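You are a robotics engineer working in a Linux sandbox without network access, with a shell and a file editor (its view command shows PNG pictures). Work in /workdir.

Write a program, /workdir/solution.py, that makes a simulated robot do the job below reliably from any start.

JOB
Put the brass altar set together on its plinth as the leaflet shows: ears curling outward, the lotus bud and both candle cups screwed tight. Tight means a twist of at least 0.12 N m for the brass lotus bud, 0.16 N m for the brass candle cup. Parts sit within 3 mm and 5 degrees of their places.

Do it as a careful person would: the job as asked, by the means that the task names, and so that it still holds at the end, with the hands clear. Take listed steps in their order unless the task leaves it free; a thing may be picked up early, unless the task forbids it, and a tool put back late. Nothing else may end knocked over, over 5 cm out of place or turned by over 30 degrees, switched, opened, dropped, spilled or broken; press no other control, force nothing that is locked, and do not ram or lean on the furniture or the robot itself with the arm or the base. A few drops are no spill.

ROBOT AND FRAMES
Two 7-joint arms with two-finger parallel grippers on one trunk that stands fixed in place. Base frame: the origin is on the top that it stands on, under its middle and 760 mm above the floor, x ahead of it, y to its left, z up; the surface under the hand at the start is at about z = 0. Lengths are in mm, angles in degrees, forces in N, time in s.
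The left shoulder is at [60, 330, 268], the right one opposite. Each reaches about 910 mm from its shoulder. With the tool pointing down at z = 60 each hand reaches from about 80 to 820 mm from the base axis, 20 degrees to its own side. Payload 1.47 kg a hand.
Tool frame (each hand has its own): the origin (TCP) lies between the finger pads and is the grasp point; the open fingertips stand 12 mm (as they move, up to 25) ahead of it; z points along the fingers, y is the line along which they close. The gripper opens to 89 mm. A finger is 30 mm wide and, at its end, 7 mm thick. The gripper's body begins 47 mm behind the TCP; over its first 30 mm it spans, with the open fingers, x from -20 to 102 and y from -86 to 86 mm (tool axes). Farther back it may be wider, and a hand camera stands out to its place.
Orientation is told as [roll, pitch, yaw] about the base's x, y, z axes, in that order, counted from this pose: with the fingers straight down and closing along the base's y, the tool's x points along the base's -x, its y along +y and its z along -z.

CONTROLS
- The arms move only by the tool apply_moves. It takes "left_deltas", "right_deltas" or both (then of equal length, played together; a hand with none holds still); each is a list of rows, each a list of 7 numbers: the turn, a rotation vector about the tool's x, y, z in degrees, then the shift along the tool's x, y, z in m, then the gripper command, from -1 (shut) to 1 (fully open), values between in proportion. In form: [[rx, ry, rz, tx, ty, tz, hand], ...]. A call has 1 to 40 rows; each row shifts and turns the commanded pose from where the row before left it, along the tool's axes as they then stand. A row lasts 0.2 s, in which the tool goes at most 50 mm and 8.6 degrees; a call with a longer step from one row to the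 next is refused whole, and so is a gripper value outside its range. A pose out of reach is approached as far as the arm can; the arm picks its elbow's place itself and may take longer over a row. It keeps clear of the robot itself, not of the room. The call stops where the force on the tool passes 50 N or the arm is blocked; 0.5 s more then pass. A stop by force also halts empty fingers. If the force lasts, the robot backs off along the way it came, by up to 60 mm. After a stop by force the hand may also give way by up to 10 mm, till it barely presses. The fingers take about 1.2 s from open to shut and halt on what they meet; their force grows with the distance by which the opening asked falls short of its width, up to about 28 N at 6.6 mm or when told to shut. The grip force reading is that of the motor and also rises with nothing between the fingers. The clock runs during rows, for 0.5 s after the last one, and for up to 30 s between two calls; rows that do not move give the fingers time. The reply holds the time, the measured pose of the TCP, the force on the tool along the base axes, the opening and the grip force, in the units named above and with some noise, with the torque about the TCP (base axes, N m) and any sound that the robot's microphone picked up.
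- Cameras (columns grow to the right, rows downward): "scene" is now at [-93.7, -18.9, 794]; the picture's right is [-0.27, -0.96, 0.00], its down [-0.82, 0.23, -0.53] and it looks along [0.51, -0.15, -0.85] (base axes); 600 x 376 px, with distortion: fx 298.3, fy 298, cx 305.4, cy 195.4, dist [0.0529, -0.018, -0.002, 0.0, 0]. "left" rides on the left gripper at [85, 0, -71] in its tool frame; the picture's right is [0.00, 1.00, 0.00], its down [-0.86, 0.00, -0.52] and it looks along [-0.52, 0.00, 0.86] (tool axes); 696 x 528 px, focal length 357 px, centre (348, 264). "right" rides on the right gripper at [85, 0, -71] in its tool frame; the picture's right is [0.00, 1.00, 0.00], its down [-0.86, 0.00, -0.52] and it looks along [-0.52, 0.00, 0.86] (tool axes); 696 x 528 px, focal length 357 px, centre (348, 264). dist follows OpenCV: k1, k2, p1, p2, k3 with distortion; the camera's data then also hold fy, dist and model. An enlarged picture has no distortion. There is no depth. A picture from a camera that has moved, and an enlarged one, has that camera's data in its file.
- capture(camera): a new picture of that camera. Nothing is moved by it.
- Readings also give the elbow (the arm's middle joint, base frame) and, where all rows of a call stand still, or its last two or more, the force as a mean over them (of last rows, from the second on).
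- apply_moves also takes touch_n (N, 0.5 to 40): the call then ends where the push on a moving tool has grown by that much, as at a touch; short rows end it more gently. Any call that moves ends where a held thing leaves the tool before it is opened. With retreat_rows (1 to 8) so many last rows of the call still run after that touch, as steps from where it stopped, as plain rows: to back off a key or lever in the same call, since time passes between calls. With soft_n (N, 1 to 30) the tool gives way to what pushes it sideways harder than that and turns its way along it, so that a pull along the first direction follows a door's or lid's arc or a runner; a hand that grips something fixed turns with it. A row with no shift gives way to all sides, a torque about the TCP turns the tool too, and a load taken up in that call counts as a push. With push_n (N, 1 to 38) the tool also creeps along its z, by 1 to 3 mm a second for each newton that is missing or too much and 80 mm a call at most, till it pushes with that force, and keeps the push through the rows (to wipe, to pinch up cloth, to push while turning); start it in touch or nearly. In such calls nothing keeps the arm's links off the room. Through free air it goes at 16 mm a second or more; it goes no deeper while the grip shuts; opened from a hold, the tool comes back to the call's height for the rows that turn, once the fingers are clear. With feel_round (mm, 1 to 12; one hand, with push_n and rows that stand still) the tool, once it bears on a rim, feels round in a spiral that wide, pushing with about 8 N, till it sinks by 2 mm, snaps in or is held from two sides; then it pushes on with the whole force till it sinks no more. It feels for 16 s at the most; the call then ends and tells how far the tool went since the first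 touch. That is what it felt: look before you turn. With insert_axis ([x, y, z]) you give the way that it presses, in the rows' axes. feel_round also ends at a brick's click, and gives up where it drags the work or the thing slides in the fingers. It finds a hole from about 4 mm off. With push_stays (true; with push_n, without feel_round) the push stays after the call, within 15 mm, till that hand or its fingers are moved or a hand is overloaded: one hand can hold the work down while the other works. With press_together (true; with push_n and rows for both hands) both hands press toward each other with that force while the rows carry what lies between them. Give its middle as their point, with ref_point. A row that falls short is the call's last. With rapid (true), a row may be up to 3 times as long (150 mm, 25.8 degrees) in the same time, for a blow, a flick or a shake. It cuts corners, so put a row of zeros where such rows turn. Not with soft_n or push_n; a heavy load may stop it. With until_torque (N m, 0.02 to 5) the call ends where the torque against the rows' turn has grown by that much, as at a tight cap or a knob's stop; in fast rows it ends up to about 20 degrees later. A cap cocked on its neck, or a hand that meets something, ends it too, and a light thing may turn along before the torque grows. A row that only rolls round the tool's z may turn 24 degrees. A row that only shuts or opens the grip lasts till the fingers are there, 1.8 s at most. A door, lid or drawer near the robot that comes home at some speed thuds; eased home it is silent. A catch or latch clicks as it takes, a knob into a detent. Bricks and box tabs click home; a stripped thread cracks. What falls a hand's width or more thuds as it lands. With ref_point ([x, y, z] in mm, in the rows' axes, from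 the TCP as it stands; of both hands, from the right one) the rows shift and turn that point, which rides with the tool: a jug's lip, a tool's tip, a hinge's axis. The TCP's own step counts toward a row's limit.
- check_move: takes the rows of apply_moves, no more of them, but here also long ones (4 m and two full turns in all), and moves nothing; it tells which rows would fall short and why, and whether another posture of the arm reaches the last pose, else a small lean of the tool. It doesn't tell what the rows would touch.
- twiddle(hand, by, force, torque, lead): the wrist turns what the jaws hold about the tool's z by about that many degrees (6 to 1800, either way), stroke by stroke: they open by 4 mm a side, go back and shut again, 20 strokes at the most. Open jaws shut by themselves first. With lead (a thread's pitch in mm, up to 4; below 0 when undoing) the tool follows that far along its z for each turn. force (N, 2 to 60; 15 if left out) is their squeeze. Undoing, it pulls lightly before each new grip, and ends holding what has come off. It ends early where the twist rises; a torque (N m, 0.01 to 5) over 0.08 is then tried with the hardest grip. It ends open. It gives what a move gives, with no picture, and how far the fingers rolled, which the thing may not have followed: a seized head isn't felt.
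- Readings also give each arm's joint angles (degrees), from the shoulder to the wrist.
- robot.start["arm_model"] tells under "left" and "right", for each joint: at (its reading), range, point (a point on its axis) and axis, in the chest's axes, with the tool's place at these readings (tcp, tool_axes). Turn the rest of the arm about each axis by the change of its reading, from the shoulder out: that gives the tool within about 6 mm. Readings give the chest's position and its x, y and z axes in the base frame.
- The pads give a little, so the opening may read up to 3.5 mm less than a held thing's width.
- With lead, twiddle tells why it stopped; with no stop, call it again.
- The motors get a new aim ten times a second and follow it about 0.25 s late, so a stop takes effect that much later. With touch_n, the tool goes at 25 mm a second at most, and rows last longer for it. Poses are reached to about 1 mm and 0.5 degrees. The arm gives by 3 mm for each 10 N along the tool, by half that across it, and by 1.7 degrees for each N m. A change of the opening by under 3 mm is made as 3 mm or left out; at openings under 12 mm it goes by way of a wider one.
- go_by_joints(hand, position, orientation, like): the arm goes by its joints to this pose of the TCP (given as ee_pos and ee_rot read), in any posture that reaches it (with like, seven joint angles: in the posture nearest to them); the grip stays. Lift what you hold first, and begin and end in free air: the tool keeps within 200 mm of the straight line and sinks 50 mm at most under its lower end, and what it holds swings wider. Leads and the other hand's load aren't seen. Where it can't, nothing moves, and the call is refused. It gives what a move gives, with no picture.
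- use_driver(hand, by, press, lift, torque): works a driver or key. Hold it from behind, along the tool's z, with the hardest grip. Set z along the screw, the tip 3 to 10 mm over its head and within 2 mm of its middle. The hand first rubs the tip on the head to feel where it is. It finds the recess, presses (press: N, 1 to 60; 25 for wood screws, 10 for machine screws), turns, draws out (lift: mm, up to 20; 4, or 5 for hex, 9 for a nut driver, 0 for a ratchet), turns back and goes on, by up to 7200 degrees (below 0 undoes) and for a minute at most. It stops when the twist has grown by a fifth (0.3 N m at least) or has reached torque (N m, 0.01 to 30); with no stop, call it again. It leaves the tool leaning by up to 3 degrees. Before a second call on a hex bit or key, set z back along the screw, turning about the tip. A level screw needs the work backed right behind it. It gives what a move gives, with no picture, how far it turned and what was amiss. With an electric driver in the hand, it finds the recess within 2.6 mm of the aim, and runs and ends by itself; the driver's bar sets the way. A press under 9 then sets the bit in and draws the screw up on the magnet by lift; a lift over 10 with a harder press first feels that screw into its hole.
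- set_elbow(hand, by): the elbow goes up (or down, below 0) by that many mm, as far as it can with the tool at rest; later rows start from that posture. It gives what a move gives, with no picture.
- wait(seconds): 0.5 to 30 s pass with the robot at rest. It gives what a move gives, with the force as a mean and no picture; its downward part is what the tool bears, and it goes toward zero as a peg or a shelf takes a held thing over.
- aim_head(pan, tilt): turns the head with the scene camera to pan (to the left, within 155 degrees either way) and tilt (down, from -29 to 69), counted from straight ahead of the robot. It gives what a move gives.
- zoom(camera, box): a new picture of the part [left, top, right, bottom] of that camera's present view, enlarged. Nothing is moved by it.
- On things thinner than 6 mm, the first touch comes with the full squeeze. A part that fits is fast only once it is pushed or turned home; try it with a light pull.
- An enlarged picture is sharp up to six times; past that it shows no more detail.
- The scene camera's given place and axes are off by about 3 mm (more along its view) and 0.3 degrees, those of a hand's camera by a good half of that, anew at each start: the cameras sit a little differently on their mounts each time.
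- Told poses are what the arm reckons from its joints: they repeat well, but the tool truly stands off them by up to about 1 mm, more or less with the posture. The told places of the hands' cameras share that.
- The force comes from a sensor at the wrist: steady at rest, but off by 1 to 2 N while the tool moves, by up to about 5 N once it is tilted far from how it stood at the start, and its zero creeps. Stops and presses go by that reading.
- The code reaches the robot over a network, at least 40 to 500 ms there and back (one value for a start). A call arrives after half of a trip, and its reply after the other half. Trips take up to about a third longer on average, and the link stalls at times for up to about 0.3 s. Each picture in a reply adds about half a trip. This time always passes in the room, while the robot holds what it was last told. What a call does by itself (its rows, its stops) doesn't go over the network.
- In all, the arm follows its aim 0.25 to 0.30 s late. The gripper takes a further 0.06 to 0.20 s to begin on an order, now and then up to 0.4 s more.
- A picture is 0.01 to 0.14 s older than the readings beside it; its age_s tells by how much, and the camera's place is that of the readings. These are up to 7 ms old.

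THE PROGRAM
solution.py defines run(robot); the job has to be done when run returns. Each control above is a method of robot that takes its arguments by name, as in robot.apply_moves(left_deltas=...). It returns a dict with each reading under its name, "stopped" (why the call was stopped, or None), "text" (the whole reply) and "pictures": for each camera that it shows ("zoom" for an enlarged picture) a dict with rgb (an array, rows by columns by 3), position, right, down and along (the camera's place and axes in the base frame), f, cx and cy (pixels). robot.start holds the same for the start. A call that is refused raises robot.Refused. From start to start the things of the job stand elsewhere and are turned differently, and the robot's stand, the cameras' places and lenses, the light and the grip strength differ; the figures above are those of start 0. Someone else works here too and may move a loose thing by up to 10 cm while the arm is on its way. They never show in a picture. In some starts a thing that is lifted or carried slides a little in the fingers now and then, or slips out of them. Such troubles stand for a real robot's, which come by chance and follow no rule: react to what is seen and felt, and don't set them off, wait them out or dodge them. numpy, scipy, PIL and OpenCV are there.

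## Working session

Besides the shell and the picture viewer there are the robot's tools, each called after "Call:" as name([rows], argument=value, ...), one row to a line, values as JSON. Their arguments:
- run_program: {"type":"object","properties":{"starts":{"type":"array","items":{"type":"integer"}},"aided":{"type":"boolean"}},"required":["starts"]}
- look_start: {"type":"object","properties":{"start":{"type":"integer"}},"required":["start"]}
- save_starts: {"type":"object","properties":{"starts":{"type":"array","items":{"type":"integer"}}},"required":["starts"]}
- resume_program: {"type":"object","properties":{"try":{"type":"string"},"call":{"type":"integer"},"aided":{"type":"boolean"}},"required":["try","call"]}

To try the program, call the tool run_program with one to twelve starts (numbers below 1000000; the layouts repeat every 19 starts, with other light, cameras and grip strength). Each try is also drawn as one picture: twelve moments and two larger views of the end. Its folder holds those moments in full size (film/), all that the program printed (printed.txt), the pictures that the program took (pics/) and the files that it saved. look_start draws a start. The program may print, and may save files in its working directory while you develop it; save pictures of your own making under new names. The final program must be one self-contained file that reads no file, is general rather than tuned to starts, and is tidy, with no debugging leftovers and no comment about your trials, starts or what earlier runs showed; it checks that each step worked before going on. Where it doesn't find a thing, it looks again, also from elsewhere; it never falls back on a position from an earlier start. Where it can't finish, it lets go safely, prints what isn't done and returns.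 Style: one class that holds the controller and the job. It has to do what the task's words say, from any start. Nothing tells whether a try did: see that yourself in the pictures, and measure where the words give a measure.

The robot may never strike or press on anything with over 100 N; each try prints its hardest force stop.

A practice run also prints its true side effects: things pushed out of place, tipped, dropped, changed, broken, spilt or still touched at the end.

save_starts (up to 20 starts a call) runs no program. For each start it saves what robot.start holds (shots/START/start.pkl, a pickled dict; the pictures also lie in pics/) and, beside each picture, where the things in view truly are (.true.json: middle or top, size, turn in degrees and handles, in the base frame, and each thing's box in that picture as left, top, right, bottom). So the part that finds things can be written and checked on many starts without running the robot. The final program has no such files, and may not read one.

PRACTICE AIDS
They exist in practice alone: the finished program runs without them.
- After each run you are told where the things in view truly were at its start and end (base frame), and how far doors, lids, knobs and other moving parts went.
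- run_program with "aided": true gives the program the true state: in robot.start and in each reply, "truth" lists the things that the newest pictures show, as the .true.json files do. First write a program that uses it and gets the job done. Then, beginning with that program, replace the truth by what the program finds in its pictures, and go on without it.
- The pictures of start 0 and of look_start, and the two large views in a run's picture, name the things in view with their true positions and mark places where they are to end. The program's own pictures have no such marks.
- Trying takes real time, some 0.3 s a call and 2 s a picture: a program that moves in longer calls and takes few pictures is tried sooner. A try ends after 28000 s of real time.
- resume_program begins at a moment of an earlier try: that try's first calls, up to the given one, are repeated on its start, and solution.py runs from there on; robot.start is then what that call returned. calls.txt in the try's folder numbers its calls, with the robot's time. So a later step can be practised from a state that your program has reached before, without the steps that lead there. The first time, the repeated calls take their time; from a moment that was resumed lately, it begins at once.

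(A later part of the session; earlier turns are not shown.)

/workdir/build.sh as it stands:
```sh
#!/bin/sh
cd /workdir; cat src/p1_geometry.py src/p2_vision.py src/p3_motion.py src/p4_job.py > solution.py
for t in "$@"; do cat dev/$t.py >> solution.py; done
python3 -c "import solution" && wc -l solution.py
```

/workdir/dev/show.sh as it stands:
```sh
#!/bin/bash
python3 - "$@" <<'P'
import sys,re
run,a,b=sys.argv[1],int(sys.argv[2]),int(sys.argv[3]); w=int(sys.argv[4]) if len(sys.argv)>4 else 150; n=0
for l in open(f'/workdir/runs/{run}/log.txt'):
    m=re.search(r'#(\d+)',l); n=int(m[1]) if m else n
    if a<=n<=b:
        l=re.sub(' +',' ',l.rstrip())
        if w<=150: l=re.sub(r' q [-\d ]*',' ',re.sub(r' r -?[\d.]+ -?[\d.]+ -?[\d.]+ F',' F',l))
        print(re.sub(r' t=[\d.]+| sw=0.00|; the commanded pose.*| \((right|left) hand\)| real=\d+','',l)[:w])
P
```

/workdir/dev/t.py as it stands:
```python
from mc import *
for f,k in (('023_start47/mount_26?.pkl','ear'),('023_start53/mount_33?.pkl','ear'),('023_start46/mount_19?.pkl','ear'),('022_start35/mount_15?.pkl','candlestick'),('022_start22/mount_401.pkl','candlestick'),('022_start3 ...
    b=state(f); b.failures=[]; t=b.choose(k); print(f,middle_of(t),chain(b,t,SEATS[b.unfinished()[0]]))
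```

```bash
cd /workdir && cat dev/tail.py && cat dev/resume.py && cat dev/faults.py && cat dev/brief.sh && ls runs | tail -30
```

```text
# ================================================================ development only
import pickle, time, traceback, sys
np.set_printoptions(precision=2, suppress=True, linewidth=250)
_log = None
ATTEMPTS = 6
def LOG(*a):
    print(*a, file=_log); _log.flush()
six = lambda T: np.r_[T[:3, 3], turn_of(T)]
_fit, _identify = fit, identify
_quiet = [0]
def fit(thing, views, others, spread, frame=None, reaches=(6, 4, 2, 1, 1)):
    r = _fit(thing, views, others, spread, frame, reaches)
    if not _quiet[0] and sys._getframe(1).f_code.co_name != 'fit_held':
        F = np.eye(4) if frame is None else frame
        LOG('      fit', sys._getframe(1).f_code.co_name, thing.kind, [getattr(v, 'n', -1) for v in views], f'm={r.match:.2f} n={r.count} sw={getattr(r, "swell", 0):.2f} d=', (r.pose - thing.pose)[:3, 3] @ F[:3, :3], turn_of(r.pose @ inv(thing.pose)) @ F[:3, :3], 'at', r.pose[:3, 3])
    return r
def identify(views, guess, others, level):
    _quiet[0] = 1; r = _identify(views, guess, others, level); _quiet[0] = 0
    LOG('      identify', guess.kind, '->', r.kind, [v.n for v in views], f'm={r.match:.2f} n={r.count} sw={getattr(r, "swell", 0):.2f} tilt={tilt_of(r.pose):.0f} mid', moved(r.pose, SHAPES[r.kind].middle), 'was', middle_of(guess))
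    return r
class Dev(AltarBuilder):
    n = 0; calls = 0; seen = []; depth = 0
    def call(self, control, **a):
        try: r = super().call(control, **a)
        except Exception as e: LOG('   REFUSED', control, {k: v for k, v in a.items() if 'deltas' not in k}, e); raise
        finally: self.calls += 1
        h = self.hand.name; s = self.state
        extra = [l for l in r['text'].split('\n') if not l.startswith(('left_', 'right_', 'chest', 'head', 't:', 'stops so', 'right joints allow', 'left joints allow'))]
        rows = len(a.get(h + '_deltas', []))
        LOG(f"   #{self.calls} t={s['t']} {control[:5]}{rows}", *[f'{k}={v}' for k, v in a.items() if isinstance(v, (int, float))], h[0], 'p', *s[h+'_ee_pos'], 'r', *s[h+'_ee_rot'], 'F', *s[h+'_wrist_force'], 'Tz', s[h+'_wrist_torque'][2], 'w', s[h+'_opening'], 'g', round(s[h+'_grasp_force']), 'q', *[round(x) for x in s[h+'_joint angles']], *[e.replace('stopped in row', 'STOP').replace('; the commanded pose is now the measured one', '').replace('the force on the tool changed by as much as was asked', 'touch')[:150] for e in extra])
        self.watch(r.get('truth', []))
        if control == 'aim_head': self.calls += 1
        return r
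    def watch(self, truth):
        mine = None
        if self.held:
            est = middle_of(thing_of(self.held.thing.kind, self.tool() @ self.held.local))
            c = [t for t in truth if t['name'].split()[-1] == self.held.thing.kind and norm(t['centre'] - est) < 50]
            if c:
                mine = min(c, key=lambda t: norm(t['centre'] - est)); loc = moved(inv(self.tool()), mine['centre'])
                if norm(loc - getattr(self.held, 'true', loc)) > 3: LOG('    SLID', self.held.thing.kind, loc - self.held.true, 'tilt', mine['tilt']); self.held.true = loc
                if not hasattr(self.held, 'true'): self.held.true = loc
        last, self.last_truth = getattr(self, 'last_truth', []), [t for t in truth]
        if [t['name'] for t in last] == [t['name'] for t in truth]:
            for a, b in zip(last, truth):
                if b is not mine and norm(np.subtract(a['centre'], b['centre'])) > 5: LOG('    MOVED', a['name'], a['centre'], b['centre'], 'yaw', a['yaw'], b['yaw'], 'tilt', b['tilt'])
    def look(self, at=None, half=0):
        v = super().look(at, half); self.n += 1; self.calls += 1; v.n = self.n
        truth = self.last_truth = self.robot.last.get('truth', [])
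        news = [t for t in truth if not any(o['name'] == t['name'] and norm(np.subtract(o['centre'], t['centre'])) < 1.5 and abs(o['tilt'] - t['tilt']) < 2 for o in self.seen)]
        LOG(f'    look {self.n} #{self.calls}', *([f"[{t['name'].split()[-1]} {t['centre']} y{t['yaw']} t{t['tilt']}]" for t in news] if self.things else []))
        self.seen += news
        pic = list(self.robot.last['pictures'].values())[0]
        cv2.imwrite(f'v{self.n:03d}.png', pic['rgb'][..., ::-1])
        pickle.dump(dict(pic={k: x for k, x in pic.items() if k != 'rgb'}, corr=self.hand.correction, tool=v.tool, hand=self.hand.name, w=float(self.reading('opening')), truth=truth,
                         things=[(t.kind, t.pose) for t in self.standing()], held=[(t.kind, t.pose) for t in v.held], tone=getattr(self.hand, 'tone', None)), open(f'v{self.n:03d}.pkl', 'wb'))
        return v
    def fit_held(self, *a):
        was = self.held.local; r = super().fit_held(*a)
        est = middle_of(thing_of(self.held.thing.kind, self.tool() @ self.held.local)); tr = min(self.last_truth, key=lambda t: norm(t['centre'] - est), default=None)
        LOG('    held' if norm((self.held.local - was)[:3, 3]) < 2 else '    HELD', self.held.thing.kind, self.n, 'd', (self.held.local - was)[:3, 3], round(turn_of(self.held.local @ inv(was))[1], 1), tr and ('err', (tr['centre'] - est) @ self.tool()[:3, :3], 'tilt', tr['tilt'], round(tilt_of(self.tool() @ self.held.local))))
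        return r
def _wrap(name):
    base = getattr(AltarBuilder, name)
    def f(self, *a, **k):
        LOG(' ' * self.depth + '>' + name, *[getattr(x, 'kind', x) for x in a if isinstance(x, (str, int)) or hasattr(x, 'kind')], f'real={time.time() - self.t0:.0f}')
        if name in ('mount', 'survey', 'screw', 'inspect'):
            pickle.dump({k: v for k, v in vars(self).items() if k not in ('robot', 'state', 'survey')}, open(f'{name}_{self.calls}.pkl', 'wb'))
        try: r = base(self, *a, **k)
        except RuntimeError as e: LOG('   !!', name, e); raise
        if name == 'plan': LOG('      plan', r and (round(r.cost, 1), r.hand.name, 'lean', round(180 - tilt_of(a[0].pose @ r.grip)), round(180 - tilt_of(r.goal @ r.grip)), 'goal', r.goal[:3, 3], solve(r.hand.arm, [a[0].pose @ r.grip, r.goal @ r.grip])[0].round().tolist()))
        if name == 'calibrate': LOG('      correction', six(self.hand.correction))
        if name == 'survey': LOG('      things', [(t.kind, middle_of(t).round().tolist(), round(tilt_of(t.pose))) for t in self.things], list(self.built))
        if name == 'stroke': LOG('      twist', r)
        return r
    setattr(Dev, name, f)
for _n in 'survey calibrate mount examine search plan pick hover insert set_down screw stroke drag make_room look_at_seat return_to let_go inspect'.split():
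    if hasattr(AltarBuilder, _n): _wrap(_n)
class Spy:
    def __init__(s, r): s.r = r; s.start = r.start; s.Refused = r.Refused
    def __getattr__(s, n):
        def f(**a): s.last = getattr(s.r, n)(**a); return s.last
        return f
def run(robot):
    global _log
    _log = open('log.txt', 'w')
    if robot.start['t'] > 0:
        d = Dev.__new__(Dev); vars(d).update(pickle.load(open(RESUME, 'rb'))); d.robot = Spy(robot); d.state = dict(robot.start); d.trying = None
        s0 = pickle.load(open('/workdir/shots/0/start.pkl', 'rb'))
        for h in d.hands:
            if not hasattr(h, 'lens'): h.lens = view_of(s0['pictures'][h.name], np.eye(4))
        for t in d.things: t.shifted = False
        d.call('wait', seconds=0.5)
        d.survey = lambda attempt: attempt and Dev.survey(d, attempt)
        if 'survey' in RESUME: del d.survey
        if 'screw' in RESUME: d.open_to(39)
    else: d = Dev(Spy(robot))
    d.t0 = time.time()
    try: d.run()
    except Exception: LOG(traceback.format_exc()); print(traceback.format_exc()[-500:])
    print('real', round(time.time() - d.t0), 'sim', d.state['t'], 'looks', d.n)
RESUME='/workdir/runs/016_start0/screw_248.pkl'; ATTEMPTS=1

ATTEMPTS = 10
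_pick = Dev.pick
def pick(self, thing, plan):
    if not hasattr(self, 'rng'): self.rng = np.random.default_rng(int(abs(self.robot.start['pictures']['scene']['f']) * 1000) + SEED); self.drops = []
    upright = tilt_of(thing.pose) < 10
    _pick(self, thing, plan)
    if upright and len(self.drops) < MOST and thing.kind not in self.drops and self.rng.random() < CHANCE.get(thing.kind, 0.15):
        rng, maps = self.rng, self.maps()
        for _ in range(200):
            at = moved(shift(*self.tool()[:3, 3]) @ turn(0, 0, rng.uniform(0, 360)), (rng.uniform(30, 130), 0, 0))
            lean = moved(turn(0, 0, rng.uniform(0, 360)), (rng.uniform(*dict(candlestick=(20, 45), ear=(0, 30)).get(thing.kind, (50, 70))), 0, 0))
            goal = shift(*at) @ turn(*lean) @ shift(*-self.tool()[:3, 3]) @ self.tool()
            goal = raised(goal, max(self.headroom([goal])[0], 0) + dict(pan=60, lid=50).get(thing.kind, 0))
            P = moved(goal @ self.held.local, thing.shape.points)
            if intrusion(maps[2:3], (P * (1, 1, 0) + (0, 0, 1))[None])[0, 0] < 0 and P[:, 2].min() < 170 and self.effort(self.hand, [goal], self.outer_points(), maps)[0] < 20: break
        else: return
        self.drops.append(thing.kind)
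        self.cruise(goal)
        LOG('    SLID INJECT', thing.kind, self.tool()[:3, 3])
        self.open_to(self.held.width + 28); self.open_to(0)
Dev.pick = pick
SEED = 1; MOST = 4; CHANCE = dict(candlestick=.3, censer=.5, ear=.7, lid=.5, pan=.6, bud=.2, cup=.2)
#!/bin/bash
# key events between two calls
./dev/show.sh $1 $2 $3 170 | awk '/#[0-9]+/{match($0,/#[0-9]+/); n=substr($0,RSTART,RLENGTH)} /plan \(|identify|!! mount|SLID|MOVED|HELD|>search|>survey|>pick|>insert|feel_round|reach_for.*m=0.[0-4]|REFUSED/{print n, $0}' | sed 's/np.float64//g; s/array//g; s/\.0\([],]\)/\1/g; s/brass //' | cut -c1-${4:-125}
019_start21
019_start22
019_start23
019_start25
019_start27
019_start28
019_start29
019_start30
019_start31
019_start33
019_start35
020_start23
020_start25
021_start27
022_start19
022_start22
022_start23
022_start32
022_start34
022_start35
022_start37
022_start44
023_start38
023_start41
023_start42
023_start46
023_start47
023_start48
023_start53
023_start54
```

```bash
cd /workdir && cat src/p2_vision.py
```

```text
# ---------------------------------------------------------------- pictures

def camera_pose(picture):
    pose = shift(*picture['position'])
    pose[:3, :3] = Rotation.from_matrix(np.transpose([picture[k] for k in ('right', 'down', 'along')])).as_matrix()
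    return pose


def view_of(picture, correction):
    told = camera_pose(picture)
    return Record(told=told, pose=told @ correction, f=picture['f'],
                  centre=np.array([picture['cx'], picture['cy']]) - 0.5,
                  rgb=cv2.GaussianBlur(np.asarray(picture['rgb'], np.float32), (0, 0), 0.8))


def project(view, points):
    local = moved(inv(view.pose), points)
    return view.centre + view.f * local[..., :2] / np.maximum(local[..., 2:], 1)


def inside(view, pixels, margin=0):
    return ((pixels >= margin) & (pixels <= np.array(view.rgb.shape[1::-1]) - 1 - margin)).all(-1)


def sample(image, pixels):
    return cv2.remap(np.asarray(image, np.float32), pixels.astype(np.float32), None, cv2.INTER_LINEAR)


def fill(image, pixels, value=1):
    hull = cv2.convexHull(np.round(np.clip(pixels, -2000, 2000) * 8).astype(np.int32))
    cv2.fillConvexPoly(image, hull, value, shift=3)


def disc(radius):
    return cv2.getStructuringElement(cv2.MORPH_ELLIPSE, (2 * radius + 1, 2 * radius + 1))


def silhouette(view, things, grow=0):
    mask = np.zeros(view.rgb.shape[:2], np.uint8)
    for thing in things:
        for piece in thing.shape.pieces:
            fill(mask, project(view, moved(thing.pose, piece)))
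    return cv2.dilate(mask, np.ones((2 * grow + 1, 2 * grow + 1), np.uint8)) > 0


def chain_mask(view, chains):
    """The pixels that chains of balls cover; each chain has rows of x, y, z and radius."""
    mask = np.zeros(view.rgb.shape[:2], np.uint8)
    ball = unit(np.array(list(product((-1, 0, 1), repeat=3)), float))
    for link in (np.linspace(a, b, 12) for chain in chains for a, b in zip(chain, chain[1:])):
        for *centre, radius in link[moved(inv(view.pose), link[:, :3])[:, 2] > link[:, 3] + 20]:
            fill(mask, project(view, centre + radius * ball))
    return mask > 0


def tones(rgb):
    """Redness, yellowness and brightness, as logarithms."""
    red, green, blue = np.moveaxis(np.log(rgb + 6), -1, 0)
    return red - green, green - blue, (red + green + blue) / 3


def table_tone(views):
    """The commonest pale colour in these views: the table under this light and camera."""
    red, yellow, bright = tones(np.vstack([view.rgb[::4, ::4].reshape(-1, 3) for view in views]))
    pale = bright > np.median(bright) - 0.4
    green, warm = (yellow - red)[pale], (yellow + red)[pale]
    level = np.percentile(green, 75)
    for _ in range(5):
        near = abs(green - level) < 0.03
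        level = np.median(green[near])
    return (np.median(warm[near]) - level) / 2, (np.median(warm[near]) + level) / 2


def materials(view, table):
    """Masks of what each pixel is made of."""
    red, yellow, bright = tones(view.rgb)
    red, yellow = red - table[0], yellow - table[1]
    bare = (abs(cv2.blur(yellow - red, (3, 3))) < 0.045) & (abs(yellow + red) < 0.25)
    bare &= bright > np.percentile(bright, 75) - 0.8
    brass = (yellow > 0.36) & (red > 0.26 * yellow) & (yellow - red > 0.17)
    brass |= ndimage.binary_dilation(brass, np.ones((3, 3))) & (yellow > 0.22) & (yellow - red > 0.1)
    wood = (red > 0.17) & (yellow > 0.17) & (abs(yellow - red) < 0.15)
    return {'table': ndimage.binary_opening(bare, np.ones((5, 5))),
            'brass': ndimage.binary_fill_holes(brass) & ~ndimage.binary_opening(bare, np.ones((9, 9))),
            'wood': ndimage.binary_opening(wood, np.ones((3, 3))),
            'rosewood': (red - yellow > 0.14) & (red > 0.17) & (yellow < 0.2)}


# ---------------------------------------------------------------- measuring by edges

def along_loop(view, loop, spacing):
    """Points along a closed line, with the picture's normals that point out of it."""
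    pixels = project(view, loop)
    sides = np.roll(pixels, -1, 0) - pixels
    ends = np.r_[0, np.cumsum(norm(sides, axis=1))]
    at = np.arange(spacing / 2, ends[-1], spacing)
    side = np.searchsorted(ends, at) - 1
    share = ((at - ends[side]) / np.diff(ends)[side])[:, None]
    normals = sides[:, ::-1] * (1, -1)
    return (loop[side] * (1 - share) + np.roll(loop, -1, 0)[side] * share,
            unit(normals[side]) * np.sign((normals * pixels).sum()))


def outline(view, thing, others):
    """The visible edges of a thing: points, normals in the picture, and which are rims."""
    eye, shape = view.pose[:3, 3], thing.shape
    spacing = max(3, view.f / norm(middle_of(thing) - eye) * min(shape.radius / 30, 2))
    loops = [moved(thing.pose, piece) for piece in shape.pieces]
    loops = [p[cv2.convexHull(project(view, p).astype(np.float32), returnPoints=False)[:, 0]] for p in loops]
    rims = [moved(thing.pose, rim) for rim in shape.rims] if tilt_of(thing.pose) < 30 else []
    lines = [along_loop(view, loop, spacing) for loop in loops + rims]
    points, normals = (np.vstack(part) for part in zip(*lines))
    rim = np.concatenate([np.full(len(line[0]), i >= len(loops)) for i, line in enumerate(lines)])
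    keep = inside(view, project(view, points), 6)
    if shape.material != 'brass':
        keep &= moved(inv(thing.pose), points)[:, 2] > shape.points[:, 2].max() - 0.1
    out = normals @ view.pose[:3, :2].T
    for step in (0.2, 1.0):
        keep[keep] = rim[keep] | np.isinf(first_hit(thing, eye, (points + step * out)[keep]))
    keep[keep & rim] = first_hit(thing, eye, points[keep & rim]) > 0.99
    for other in others:
        beyond = first_hit(other, eye, (points + 1.2 * out)[keep])
        before = first_hit(other, eye, (points - 0.8 * out)[keep])
        alike = other.shape.material == shape.material
        keep[keep] = (before > 0.995) & np.where(alike & ~rim[keep], np.isinf(beyond), beyond > 0.995)
    return points[keep], normals[keep], rim[keep]


def edges(view, thing, others, reach):
    """Searches a view for the thing's edges within reach of where they should be.

    Gives the model's points, the normals of the planes through the camera and the edges
    found, each point's distance from its plane, and whether an edge was found at all.
    """
    points, normals, rim = outline(view, thing, others)
    if not len(points):
        return points, points, np.zeros(0), np.zeros(0, bool)
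    eye = view.pose[:3, 3]
    span = max(reach * view.f / norm(points.mean(0) - eye), 2.5)
    step = max(span / 14, 0.7)
    offsets = np.arange(-int(span / step) - 5, int(span / step) + 6) * step
    pixels = project(view, points)
    lines = pixels[:, None] + offsets[:, None] * normals[:, None]
    across = normals[:, None, ::-1] * (1, -1) * max(step, 1.2)
    limit = np.array(view.rgb.shape[1::-1]) - 1
    colours = sum(sample(view.rgb, np.clip(lines + k * across, 0, limit)) for k in (-1, 0, 1)) / 3
    slope = norm(colours[:, 5:-3] - colours[:, 3:-5], axis=-1)
    red, yellow, bright = tones(colours)
    yellow = np.minimum(yellow - view.tone[1], 1 if thing.kind == 'ear' else 0.5)  # no edges within the brass
    tone = {'brass': yellow, 'rosewood': red - yellow, 'wood': red}[thing.shape.material]
    tone = np.where(rim[:, None], -bright, tone)
    score = slope * np.clip((tone[:, :-8] - tone[:, 8:] - 0.03) * 4, 0, 1)
    row, best = np.arange(len(points)), score[:, 1:-1].argmax(1) + 1
    low, peak, high = (slope[row, best + k] for k in (-1, 0, 1))
    between = np.clip((low - high) / np.minimum(2 * (low - 2 * peak + high), -1e-3), -1, 1)
    found = (pixels + (offsets[best + 4] + between * step)[:, None] * normals - view.centre) / view.f
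    planes = unit(np.c_[normals, -(normals * found).sum(1)]) @ view.pose[:3, :3].T
    return points, planes, ((points - eye) * planes).sum(1), score[row, best] > 1.5


def leverage(points, planes, frame):
    """How the distances from the planes change with a small twist in a frame."""
    planes = planes @ frame[:3, :3]
    return np.c_[planes, np.radians(np.cross(moved(inv(frame), points), planes))]


def robust_step(slopes, gaps, weights, sofar, spread, scale):
    """The change of parameters that closes the gaps, with outliers played down."""
    step = np.zeros(len(spread))
    for width in scale * np.array([4, 3, 2, 1.5, 1, 1, 1]):
        weighted = slopes.T * weights / (1 + ((gaps + slopes @ step) / width) ** 2) ** 2
        step = np.linalg.solve(weighted @ slopes + np.diag(spread ** -2.0), -weighted @ gaps - sofar / spread ** 2)
    return step


def fit(thing, views, others, spread, frame=None, reaches=(6, 4, 2, 1, 1)):
    """Fits a thing's pose to its edges; spread is how far each of its six freedoms may be off.

    Gives the pose, how many points of the outline are visible, the share of them that lie
    on an edge, and that share for the upper and lower ends of the outline alone.
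    """
    frame = shift(*middle_of(thing)) if frame is None else frame
    trial, total = thing_of(thing.kind, thing.pose), np.zeros(7)
    spread = np.r_[spread, 0.02]  # the seventh freedom swells the outline, as blur and glare do
    for reach in reaches:
        seen = [edges(view, trial, others + view.blinds + view.held, reach) for view in views]
        points, planes, gaps, found = (np.concatenate(part) for part in zip(*seen))
        if found.sum() < 8:
            return Record(pose=thing.pose, count=len(found), match=0.0, ends=0.0)
        slopes = np.c_[leverage(points, planes, frame @ twist(total[:6])), np.ones(len(gaps))]
        step = robust_step(slopes, gaps + total[6], found * 3000 / max(found.sum(), 100), total, spread, reach / 4)
        total += step
        trial.pose = frame @ twist(total[:6]) @ inv(frame) @ thing.pose
    tolerance = 0.3 + 0.5 * norm(middle_of(trial) - views[0].pose[:3, 3]) / views[0].f
    good = found & (abs(gaps + slopes[:, :6] @ step[:6]) < tolerance)
    ends = abs(planes @ views[0].pose[:3, 0]) < 0.7
    return Record(pose=trial.pose, count=len(good), match=good.mean(), ends=good[ends].sum() / max(ends.sum(), 1))


def fit_camera(views, things):
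    """Finds how a camera sits off its told place, from views of the same standing things."""
    spread = np.r_[3, 3, 3, 0.3, 0.3, 0.3, np.tile([9, 9, 0.15, 0.02, 0.02, 5], len(things)),
                   np.tile([0.25, 0.25, 0.25, 0.02, 0.02, 0.02], len(views))]
    total = np.zeros((len(spread) // 6, 6))
    starts = [(shift(*middle_of(thing)), thing.pose) for thing in things]
    for reach in (8, 5, 3, 2, 1, 1):
        rows = []
        for (i, thing), (j, view) in product(enumerate(things, 1), enumerate(views, 1 + len(things))):
            others = [other for other in things if other is not thing] + view.blinds
            points, planes, gaps, found = edges(view, thing, others, reach)
            slopes = np.zeros((len(points), len(total), 6))
            slopes[:, i] = leverage(points, planes, starts[i - 1][0])
            slopes[:, 0] = slopes[:, j] = -leverage(points, planes, view.pose)
            rows.append((slopes.reshape(-1, total.size), gaps, found * 8.0))
        total += robust_step(*map(np.concatenate, zip(*rows)), total.ravel(), spread, reach / 3).reshape(-1, 6)
        for thing, (frame, pose), six in zip(things, starts, total[1:]):
            thing.pose = frame @ twist(six) @ inv(frame) @ pose
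        for view, six in zip(views, total[1 + len(things):]):
            view.pose = view.told @ twist(total[0]) @ twist(six)
    return twist(total[0])


# ---------------------------------------------------------------- finding things

CELL = 2.0
CORNER = np.array([-400.0, -1200.0])
CELLS = (1000, 800)


def cell_of(points):
    return (np.asarray(points)[..., :2] - CORNER) / CELL


def level_pixels(view, z, every=1):
    """Where a view sees the cells of the map at a height, as rows along y by columns along x."""
    y, x = np.ogrid[:CELLS[0]:every, :CELLS[1]:every]
    frame = (inv(view.pose) @ shift(*CORNER, z)).astype(np.float32)
    right, down, along = (np.float32(a * CELL * x) + np.float32(b * CELL * y) + c for a, b, _, c in frame[:3])
    return np.dstack([right, down]) * np.float32(view.f) / np.maximum(along, 1)[..., None] + np.float32(view.centre)


def shadow(view, kind, pose):
    """The cells of the table that a thing hides from a camera, and the corner of that patch."""
    eye, shape = view.pose[:3, 3], SHAPES[kind]
    points = moved(pose, shape.points)
    cells = cell_of(eye + (points - eye) * eye[2] / np.maximum(eye[2] - points[:, 2:], eye[2] / 4))
    corner = np.floor(cells.min(0)).astype(int)
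    size = np.ceil(cells.max(0)).astype(int) - corner + 1
    patch = np.zeros(size[::-1] * 4, np.uint8)
    for part in np.split(cells - corner, np.cumsum([len(piece) for piece in shape.pieces[:-1]])):
        fill(patch, part * 4 + 1.5, 255)
    return cv2.resize(patch, size, interpolation=cv2.INTER_AREA) / np.float32(255), corner


def cut(image, corner, size):
    return cv2.getRectSubPix(image, tuple(map(int, size)), tuple(map(float, corner + (np.array(size) - 1) / 2)))


def slide(views, maps, kind, pose, reach):
    """Slides a thing over the table to where its silhouettes cover the most evidence."""
    cells = int(reach / CELL)
    gains = 0
    for view, evidence in zip(views, maps):
        patch, corner = shadow(view, kind, pose)
        window = cut(evidence, corner - cells, np.array(patch.shape[::-1]) + 2 * cells)
        gains = gains + cv2.matchTemplate(window, patch, cv2.TM_CCORR)
    row, column = np.unravel_index(gains.argmax(), gains.shape)
    return gains.max(), shift((column - cells) * CELL, (row - cells) * CELL, 0) @ pose


def yaws_of(kind, rest):
    if kind in ROUND and rest[0] % 180 == 0:
        return [0]
    whole = 180 if rest[0] % 180 == 0 else 360
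    return np.linspace(0, whole, int(np.radians(whole) * SHAPES[kind].radius / 8), endpoint=False)


def best_guess(views, maps, kinds, at, reach):
    """The kind and resting pose that explain the most of the evidence near a place."""
    options = []
    for kind, rest in ((kind, rest) for kind in kinds for rest in RESTS[kind]):
        shadows = [shadow(view, kind, resting(kind, rest, 0, at)) for view in views]
        margin = int((reach + SHAPES[kind].radius / 2) / CELL)
        there = sum((cut(evidence, corner - margin, np.array(patch.shape[::-1]) + 2 * margin) > 0).sum()
                    for evidence, (patch, corner) in zip(maps, shadows))
        area = sum(patch.sum() for patch, _ in shadows)
        if there > 0.35 * area:
            options.append((area, kind, rest))
    best = Record(gain=0)
    for area, kind, rest in sorted(options, reverse=True):
        if area < best.gain:
            break
        poses = (resting(kind, rest, yaw, at) for yaw in yaws_of(kind, rest))
        pose = max((slide(views[:3], maps[:3], kind, pose, reach) for pose in poses), key=lambda found: found[0])[1]
        pivot = shift(*moved(pose, SHAPES[kind].middle))
        poses = (pivot @ turn(0, 0, k * 150 / SHAPES[kind].radius) @ inv(pivot) @ pose for k in (0, -1, 1, -2, 2))
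        gain, pose = max((slide(views, maps, kind, pose, 10) for pose in poses), key=lambda found: found[0])
        shadows = [shadow(view, kind, pose) for view in views]
        seen = sum((patch * (cut(evidence, corner, patch.shape[::-1]) != 0)).sum()
                   for evidence, (patch, corner) in zip(maps, shadows))
        if gain > max(best.gain, 0.55 * seen) and seen > 0.45 * area:
            best = Record(gain=gain, thing=thing_of(kind, pose))
    return best


def evidence_for(view, material, known):
    """Per pixel: above 0 for unexplained material, below 0 for anything else, 0 where nothing is seen."""
    masks = view.materials
    own = masks[material]
    if material == 'rosewood':  # the parts hide much of the plinth
        own = own | masks['brass'] & (cv2.morphologyEx(np.uint8(own), cv2.MORPH_CLOSE, disc(45)) > 0)
    picture = np.select([own, masks['table'], masks['brass']], [1, -1, 0], -0.8)
    picture[view.blind | silhouette(view, [thing for thing in known if thing.shape.material == material], 3)] = 0
    return picture.astype(np.float32)


def detect(views, known, wanted, ground):
    """Finds the wanted things, all of one material, where the known ones explain nothing."""
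    groups, found, tried = [look_alikes(kind) for kind in wanted], [], set()
    pixels = [level_pixels(view, 0) for view in views]
    levels = [[level_pixels(view, z, 2) for view in views] for z in (8, 38)]
    while groups:
        pictures = [evidence_for(view, SHAPES[wanted[0]].material, known + found) for view in views]
        maps = [sample(picture, at) for picture, at in zip(pictures, pixels)]
        spots = False
        for level in levels:
            votes = np.array([sample(picture, at) for picture, at in zip(pictures, level)])
            ayes = (votes > 0.5).sum(0)
            spots = spots | (ayes >= min(2, len(views))) & (ayes > 0.45 * (votes != 0).sum(0)) & (votes.min(0) > -0.95)
        kinds, guesses = sorted(set(sum(groups, ()))), []
        for rows, columns in ndimage.find_objects(ndimage.label(spots)[0]):
            ends = (columns.start, rows.start), (columns.stop, rows.stop)
            low, high = (np.array(ends) - 0.5) * 2 * CELL + CORNER
            if ends in tried or (high - low).max() < 0.4 * min(SHAPES[kind].radius for kind in kinds):
                continue
            shares = [np.mean(cut(evidence, cell_of(low).round() - 8, (high - low) / CELL + 16) != 0) for evidence in maps]
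            use = [i for i in np.argsort(shares)[::-1][:5] if shares[i] > 0.5 * max(shares)]
            at = (low + high) / 2
            guess = best_guess([views[i] for i in use], [maps[i] for i in use], kinds, (*at, ground(at)),
                               (high - low).max() / 2 + 12)
            if guess.gain:
                guesses.append(guess)
            else:
                tried.add(ends)
        fresh = []
        for guess in sorted(guesses, key=lambda g: -g.gain):
            apart = all(norm(middle_of(guess.thing) - middle_of(other)) > other.shape.radius + 25 for other in fresh)
            if apart and look_alikes(guess.thing.kind) in groups:
                groups.remove(look_alikes(guess.thing.kind))
                fresh.append(guess.thing)
        if not fresh:
            break
        found += fresh
    return found


def resting_spread(thing):
    """How far a resting thing may be off in x, y, z and turned about them."""
    if abs(thing.pose[2, 2]) > 0.98:
        return 8, 8, 0.2, 0.1, 0.1, 0.01 if thing.kind in ROUND else 6
    return (8, 8, 0.01, 0.01, 0.01, 15) if lies_flat(thing) else (8, 8, 0.4, 2, 2, 15)


def pierced(view, pose):
    """Whether a pan's hole is seen at a pose; from above, a pan and the lid have the same outline."""
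    _, yellow, bright = tones(sample(view.rgb, project(view, moved(pose, (0, 0, 2)))[None, None])[0, 0])
    return yellow - view.tone[1] < 0.33 and bright > np.log(np.median(view.rgb)) - 1.1


def identify(views, guess, others, level):
    """Tells a thing from its look-alikes and finds how it rests, from close views."""
    results = []
    at = (*middle_of(guess)[:2], level)
    for kind in look_alikes(guess.kind):
        for rest in RESTS[kind]:
            if len(look_alikes(kind)) == 1:
                poses = [guess.pose] * (rest == RESTS[kind][0])
            else:
                poses = [resting(kind, rest, yaw, at) for yaw in yaws_of(kind, rest)[::2]]
            for pose in poses:
                trial = thing_of(kind, pose)
                result = fit(trial, views, others, resting_spread(trial), reaches=(9, 7, 5, 3, 2, 1, 1))
                odds = -0.12 * (rest[0] == 180) + (kind == 'pan') * (0.4 if pierced(views[0], result.pose) else -0.2)
                results.append(Record(kind=kind, odds=odds, **vars(result)))
    return max(results, key=lambda result: result.match + result.odds)


def support(views, thing, others):
    """The share of a thing's visible silhouette that has its colour; None where little is visible."""
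    agree = visible = whole = 0
    for view in views:
        mask = silhouette(view, [thing])
        whole = max(whole, shadow(view, thing.kind, thing.pose)[0].sum() * (CELL * view.f / view.pose[2, 3]) ** 2 / 2)
        if mask.any():
            mask &= ~view.blind & ~silhouette(view, [other for other in others if other.shape.material == 'brass'], 2)
            own = view.materials[thing.shape.material]
            bare = view.materials['table'] | view.materials['rosewood'] | view.materials['wood']
            agree += (mask & own).sum()
            visible += (mask & (own | bare)).sum()
    return agree / visible if visible > 0.3 * whole else None


def carve(views, things):
    """A map of how high unknown things may stand: space seen against the bare table is free."""
    marks = []
    for view in views:
        free = view.materials['table'] | silhouette(view, things, 9)
        marks.append(np.where(view.blind, 0, np.where(ndimage.binary_closing(free, np.ones((5, 5))) | free, -9, 1)))
    heights = unknown = 0
    for z in range(0, 300, 10):
        votes = np.array([sample(mark, level_pixels(view, z, 4)) for view, mark in zip(views, marks)])
        solid_here = votes.min(0) > -4
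        if z == 0:
            unknown = solid_here & (votes.max(0) > 0.5)
        heights = np.where(unknown & solid_here & ((heights == z) | ((votes > 0.5).sum(0) > 2)), z + 10, heights)
    return np.roll(np.kron(heights, np.ones((4, 4))), (-2, -2), (0, 1)).astype(np.float32)
```

```bash
cd /workdir && cp -r src tmp/src_024 && ./build.sh tail faults && cat dev/sum.py | head -60
```

```text
1793 solution.py
import sys,re,glob
# short report of a run: only what is unusual
for d in sys.argv[1:]:
    print('==',d); step=''; tw=[]; nins=0; prev=None
    for l in open(d+'/log.txt'):
        l=re.sub(' +',' ',l.rstrip()); n=re.search(r'#(\d+)',l); call=n[1] if n else locals().get('call')
        if l.startswith('>mount'): step=l[7:].split(' real')[0]; shown=False
        def P(x): print(f' [{step} #{call}]',x[:230])
        m=re.search(r'fit (\w+) (\w+) (\[.*?\]) m=([\d.]+) n=(\d+) sw=\S+ d= \[(.*?)\] \[(.*?)\]',l)
        if m:
            mt=float(m[4]); dd=max(abs(float(x)) for x in m[6].split())
            if m[1]=='fit_held': pass
            elif mt<0.55 or dd>4: P(l.split(' at ')[0])
        elif 'identify' in l:
            if float(re.search(r'm=([\d.]+)',l)[1])<0.65: P(l)
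        elif l.startswith(' twist'): tw.append(round(float(l.split()[1]),2))
        elif 'feel_round' in l or 'REFUSED' in l or '!!' in l or l.startswith(('>search','>survey','>return','Traceback',' File',' SLID',' MOVED',' HELD','>show','>look_at')) or 'Error' in l or 'sound' in l or 'left the tool' in l or ('STOP' in l and 'touch' not in l.split('STOP')[1]) or 'short' in l:
            P(re.sub(r' r -?[\d.]+ -?[\d.]+ -?[\d.]+ F',' F',l))
    print(' twists',[t for t in tw if t>.045],len(tw))
```

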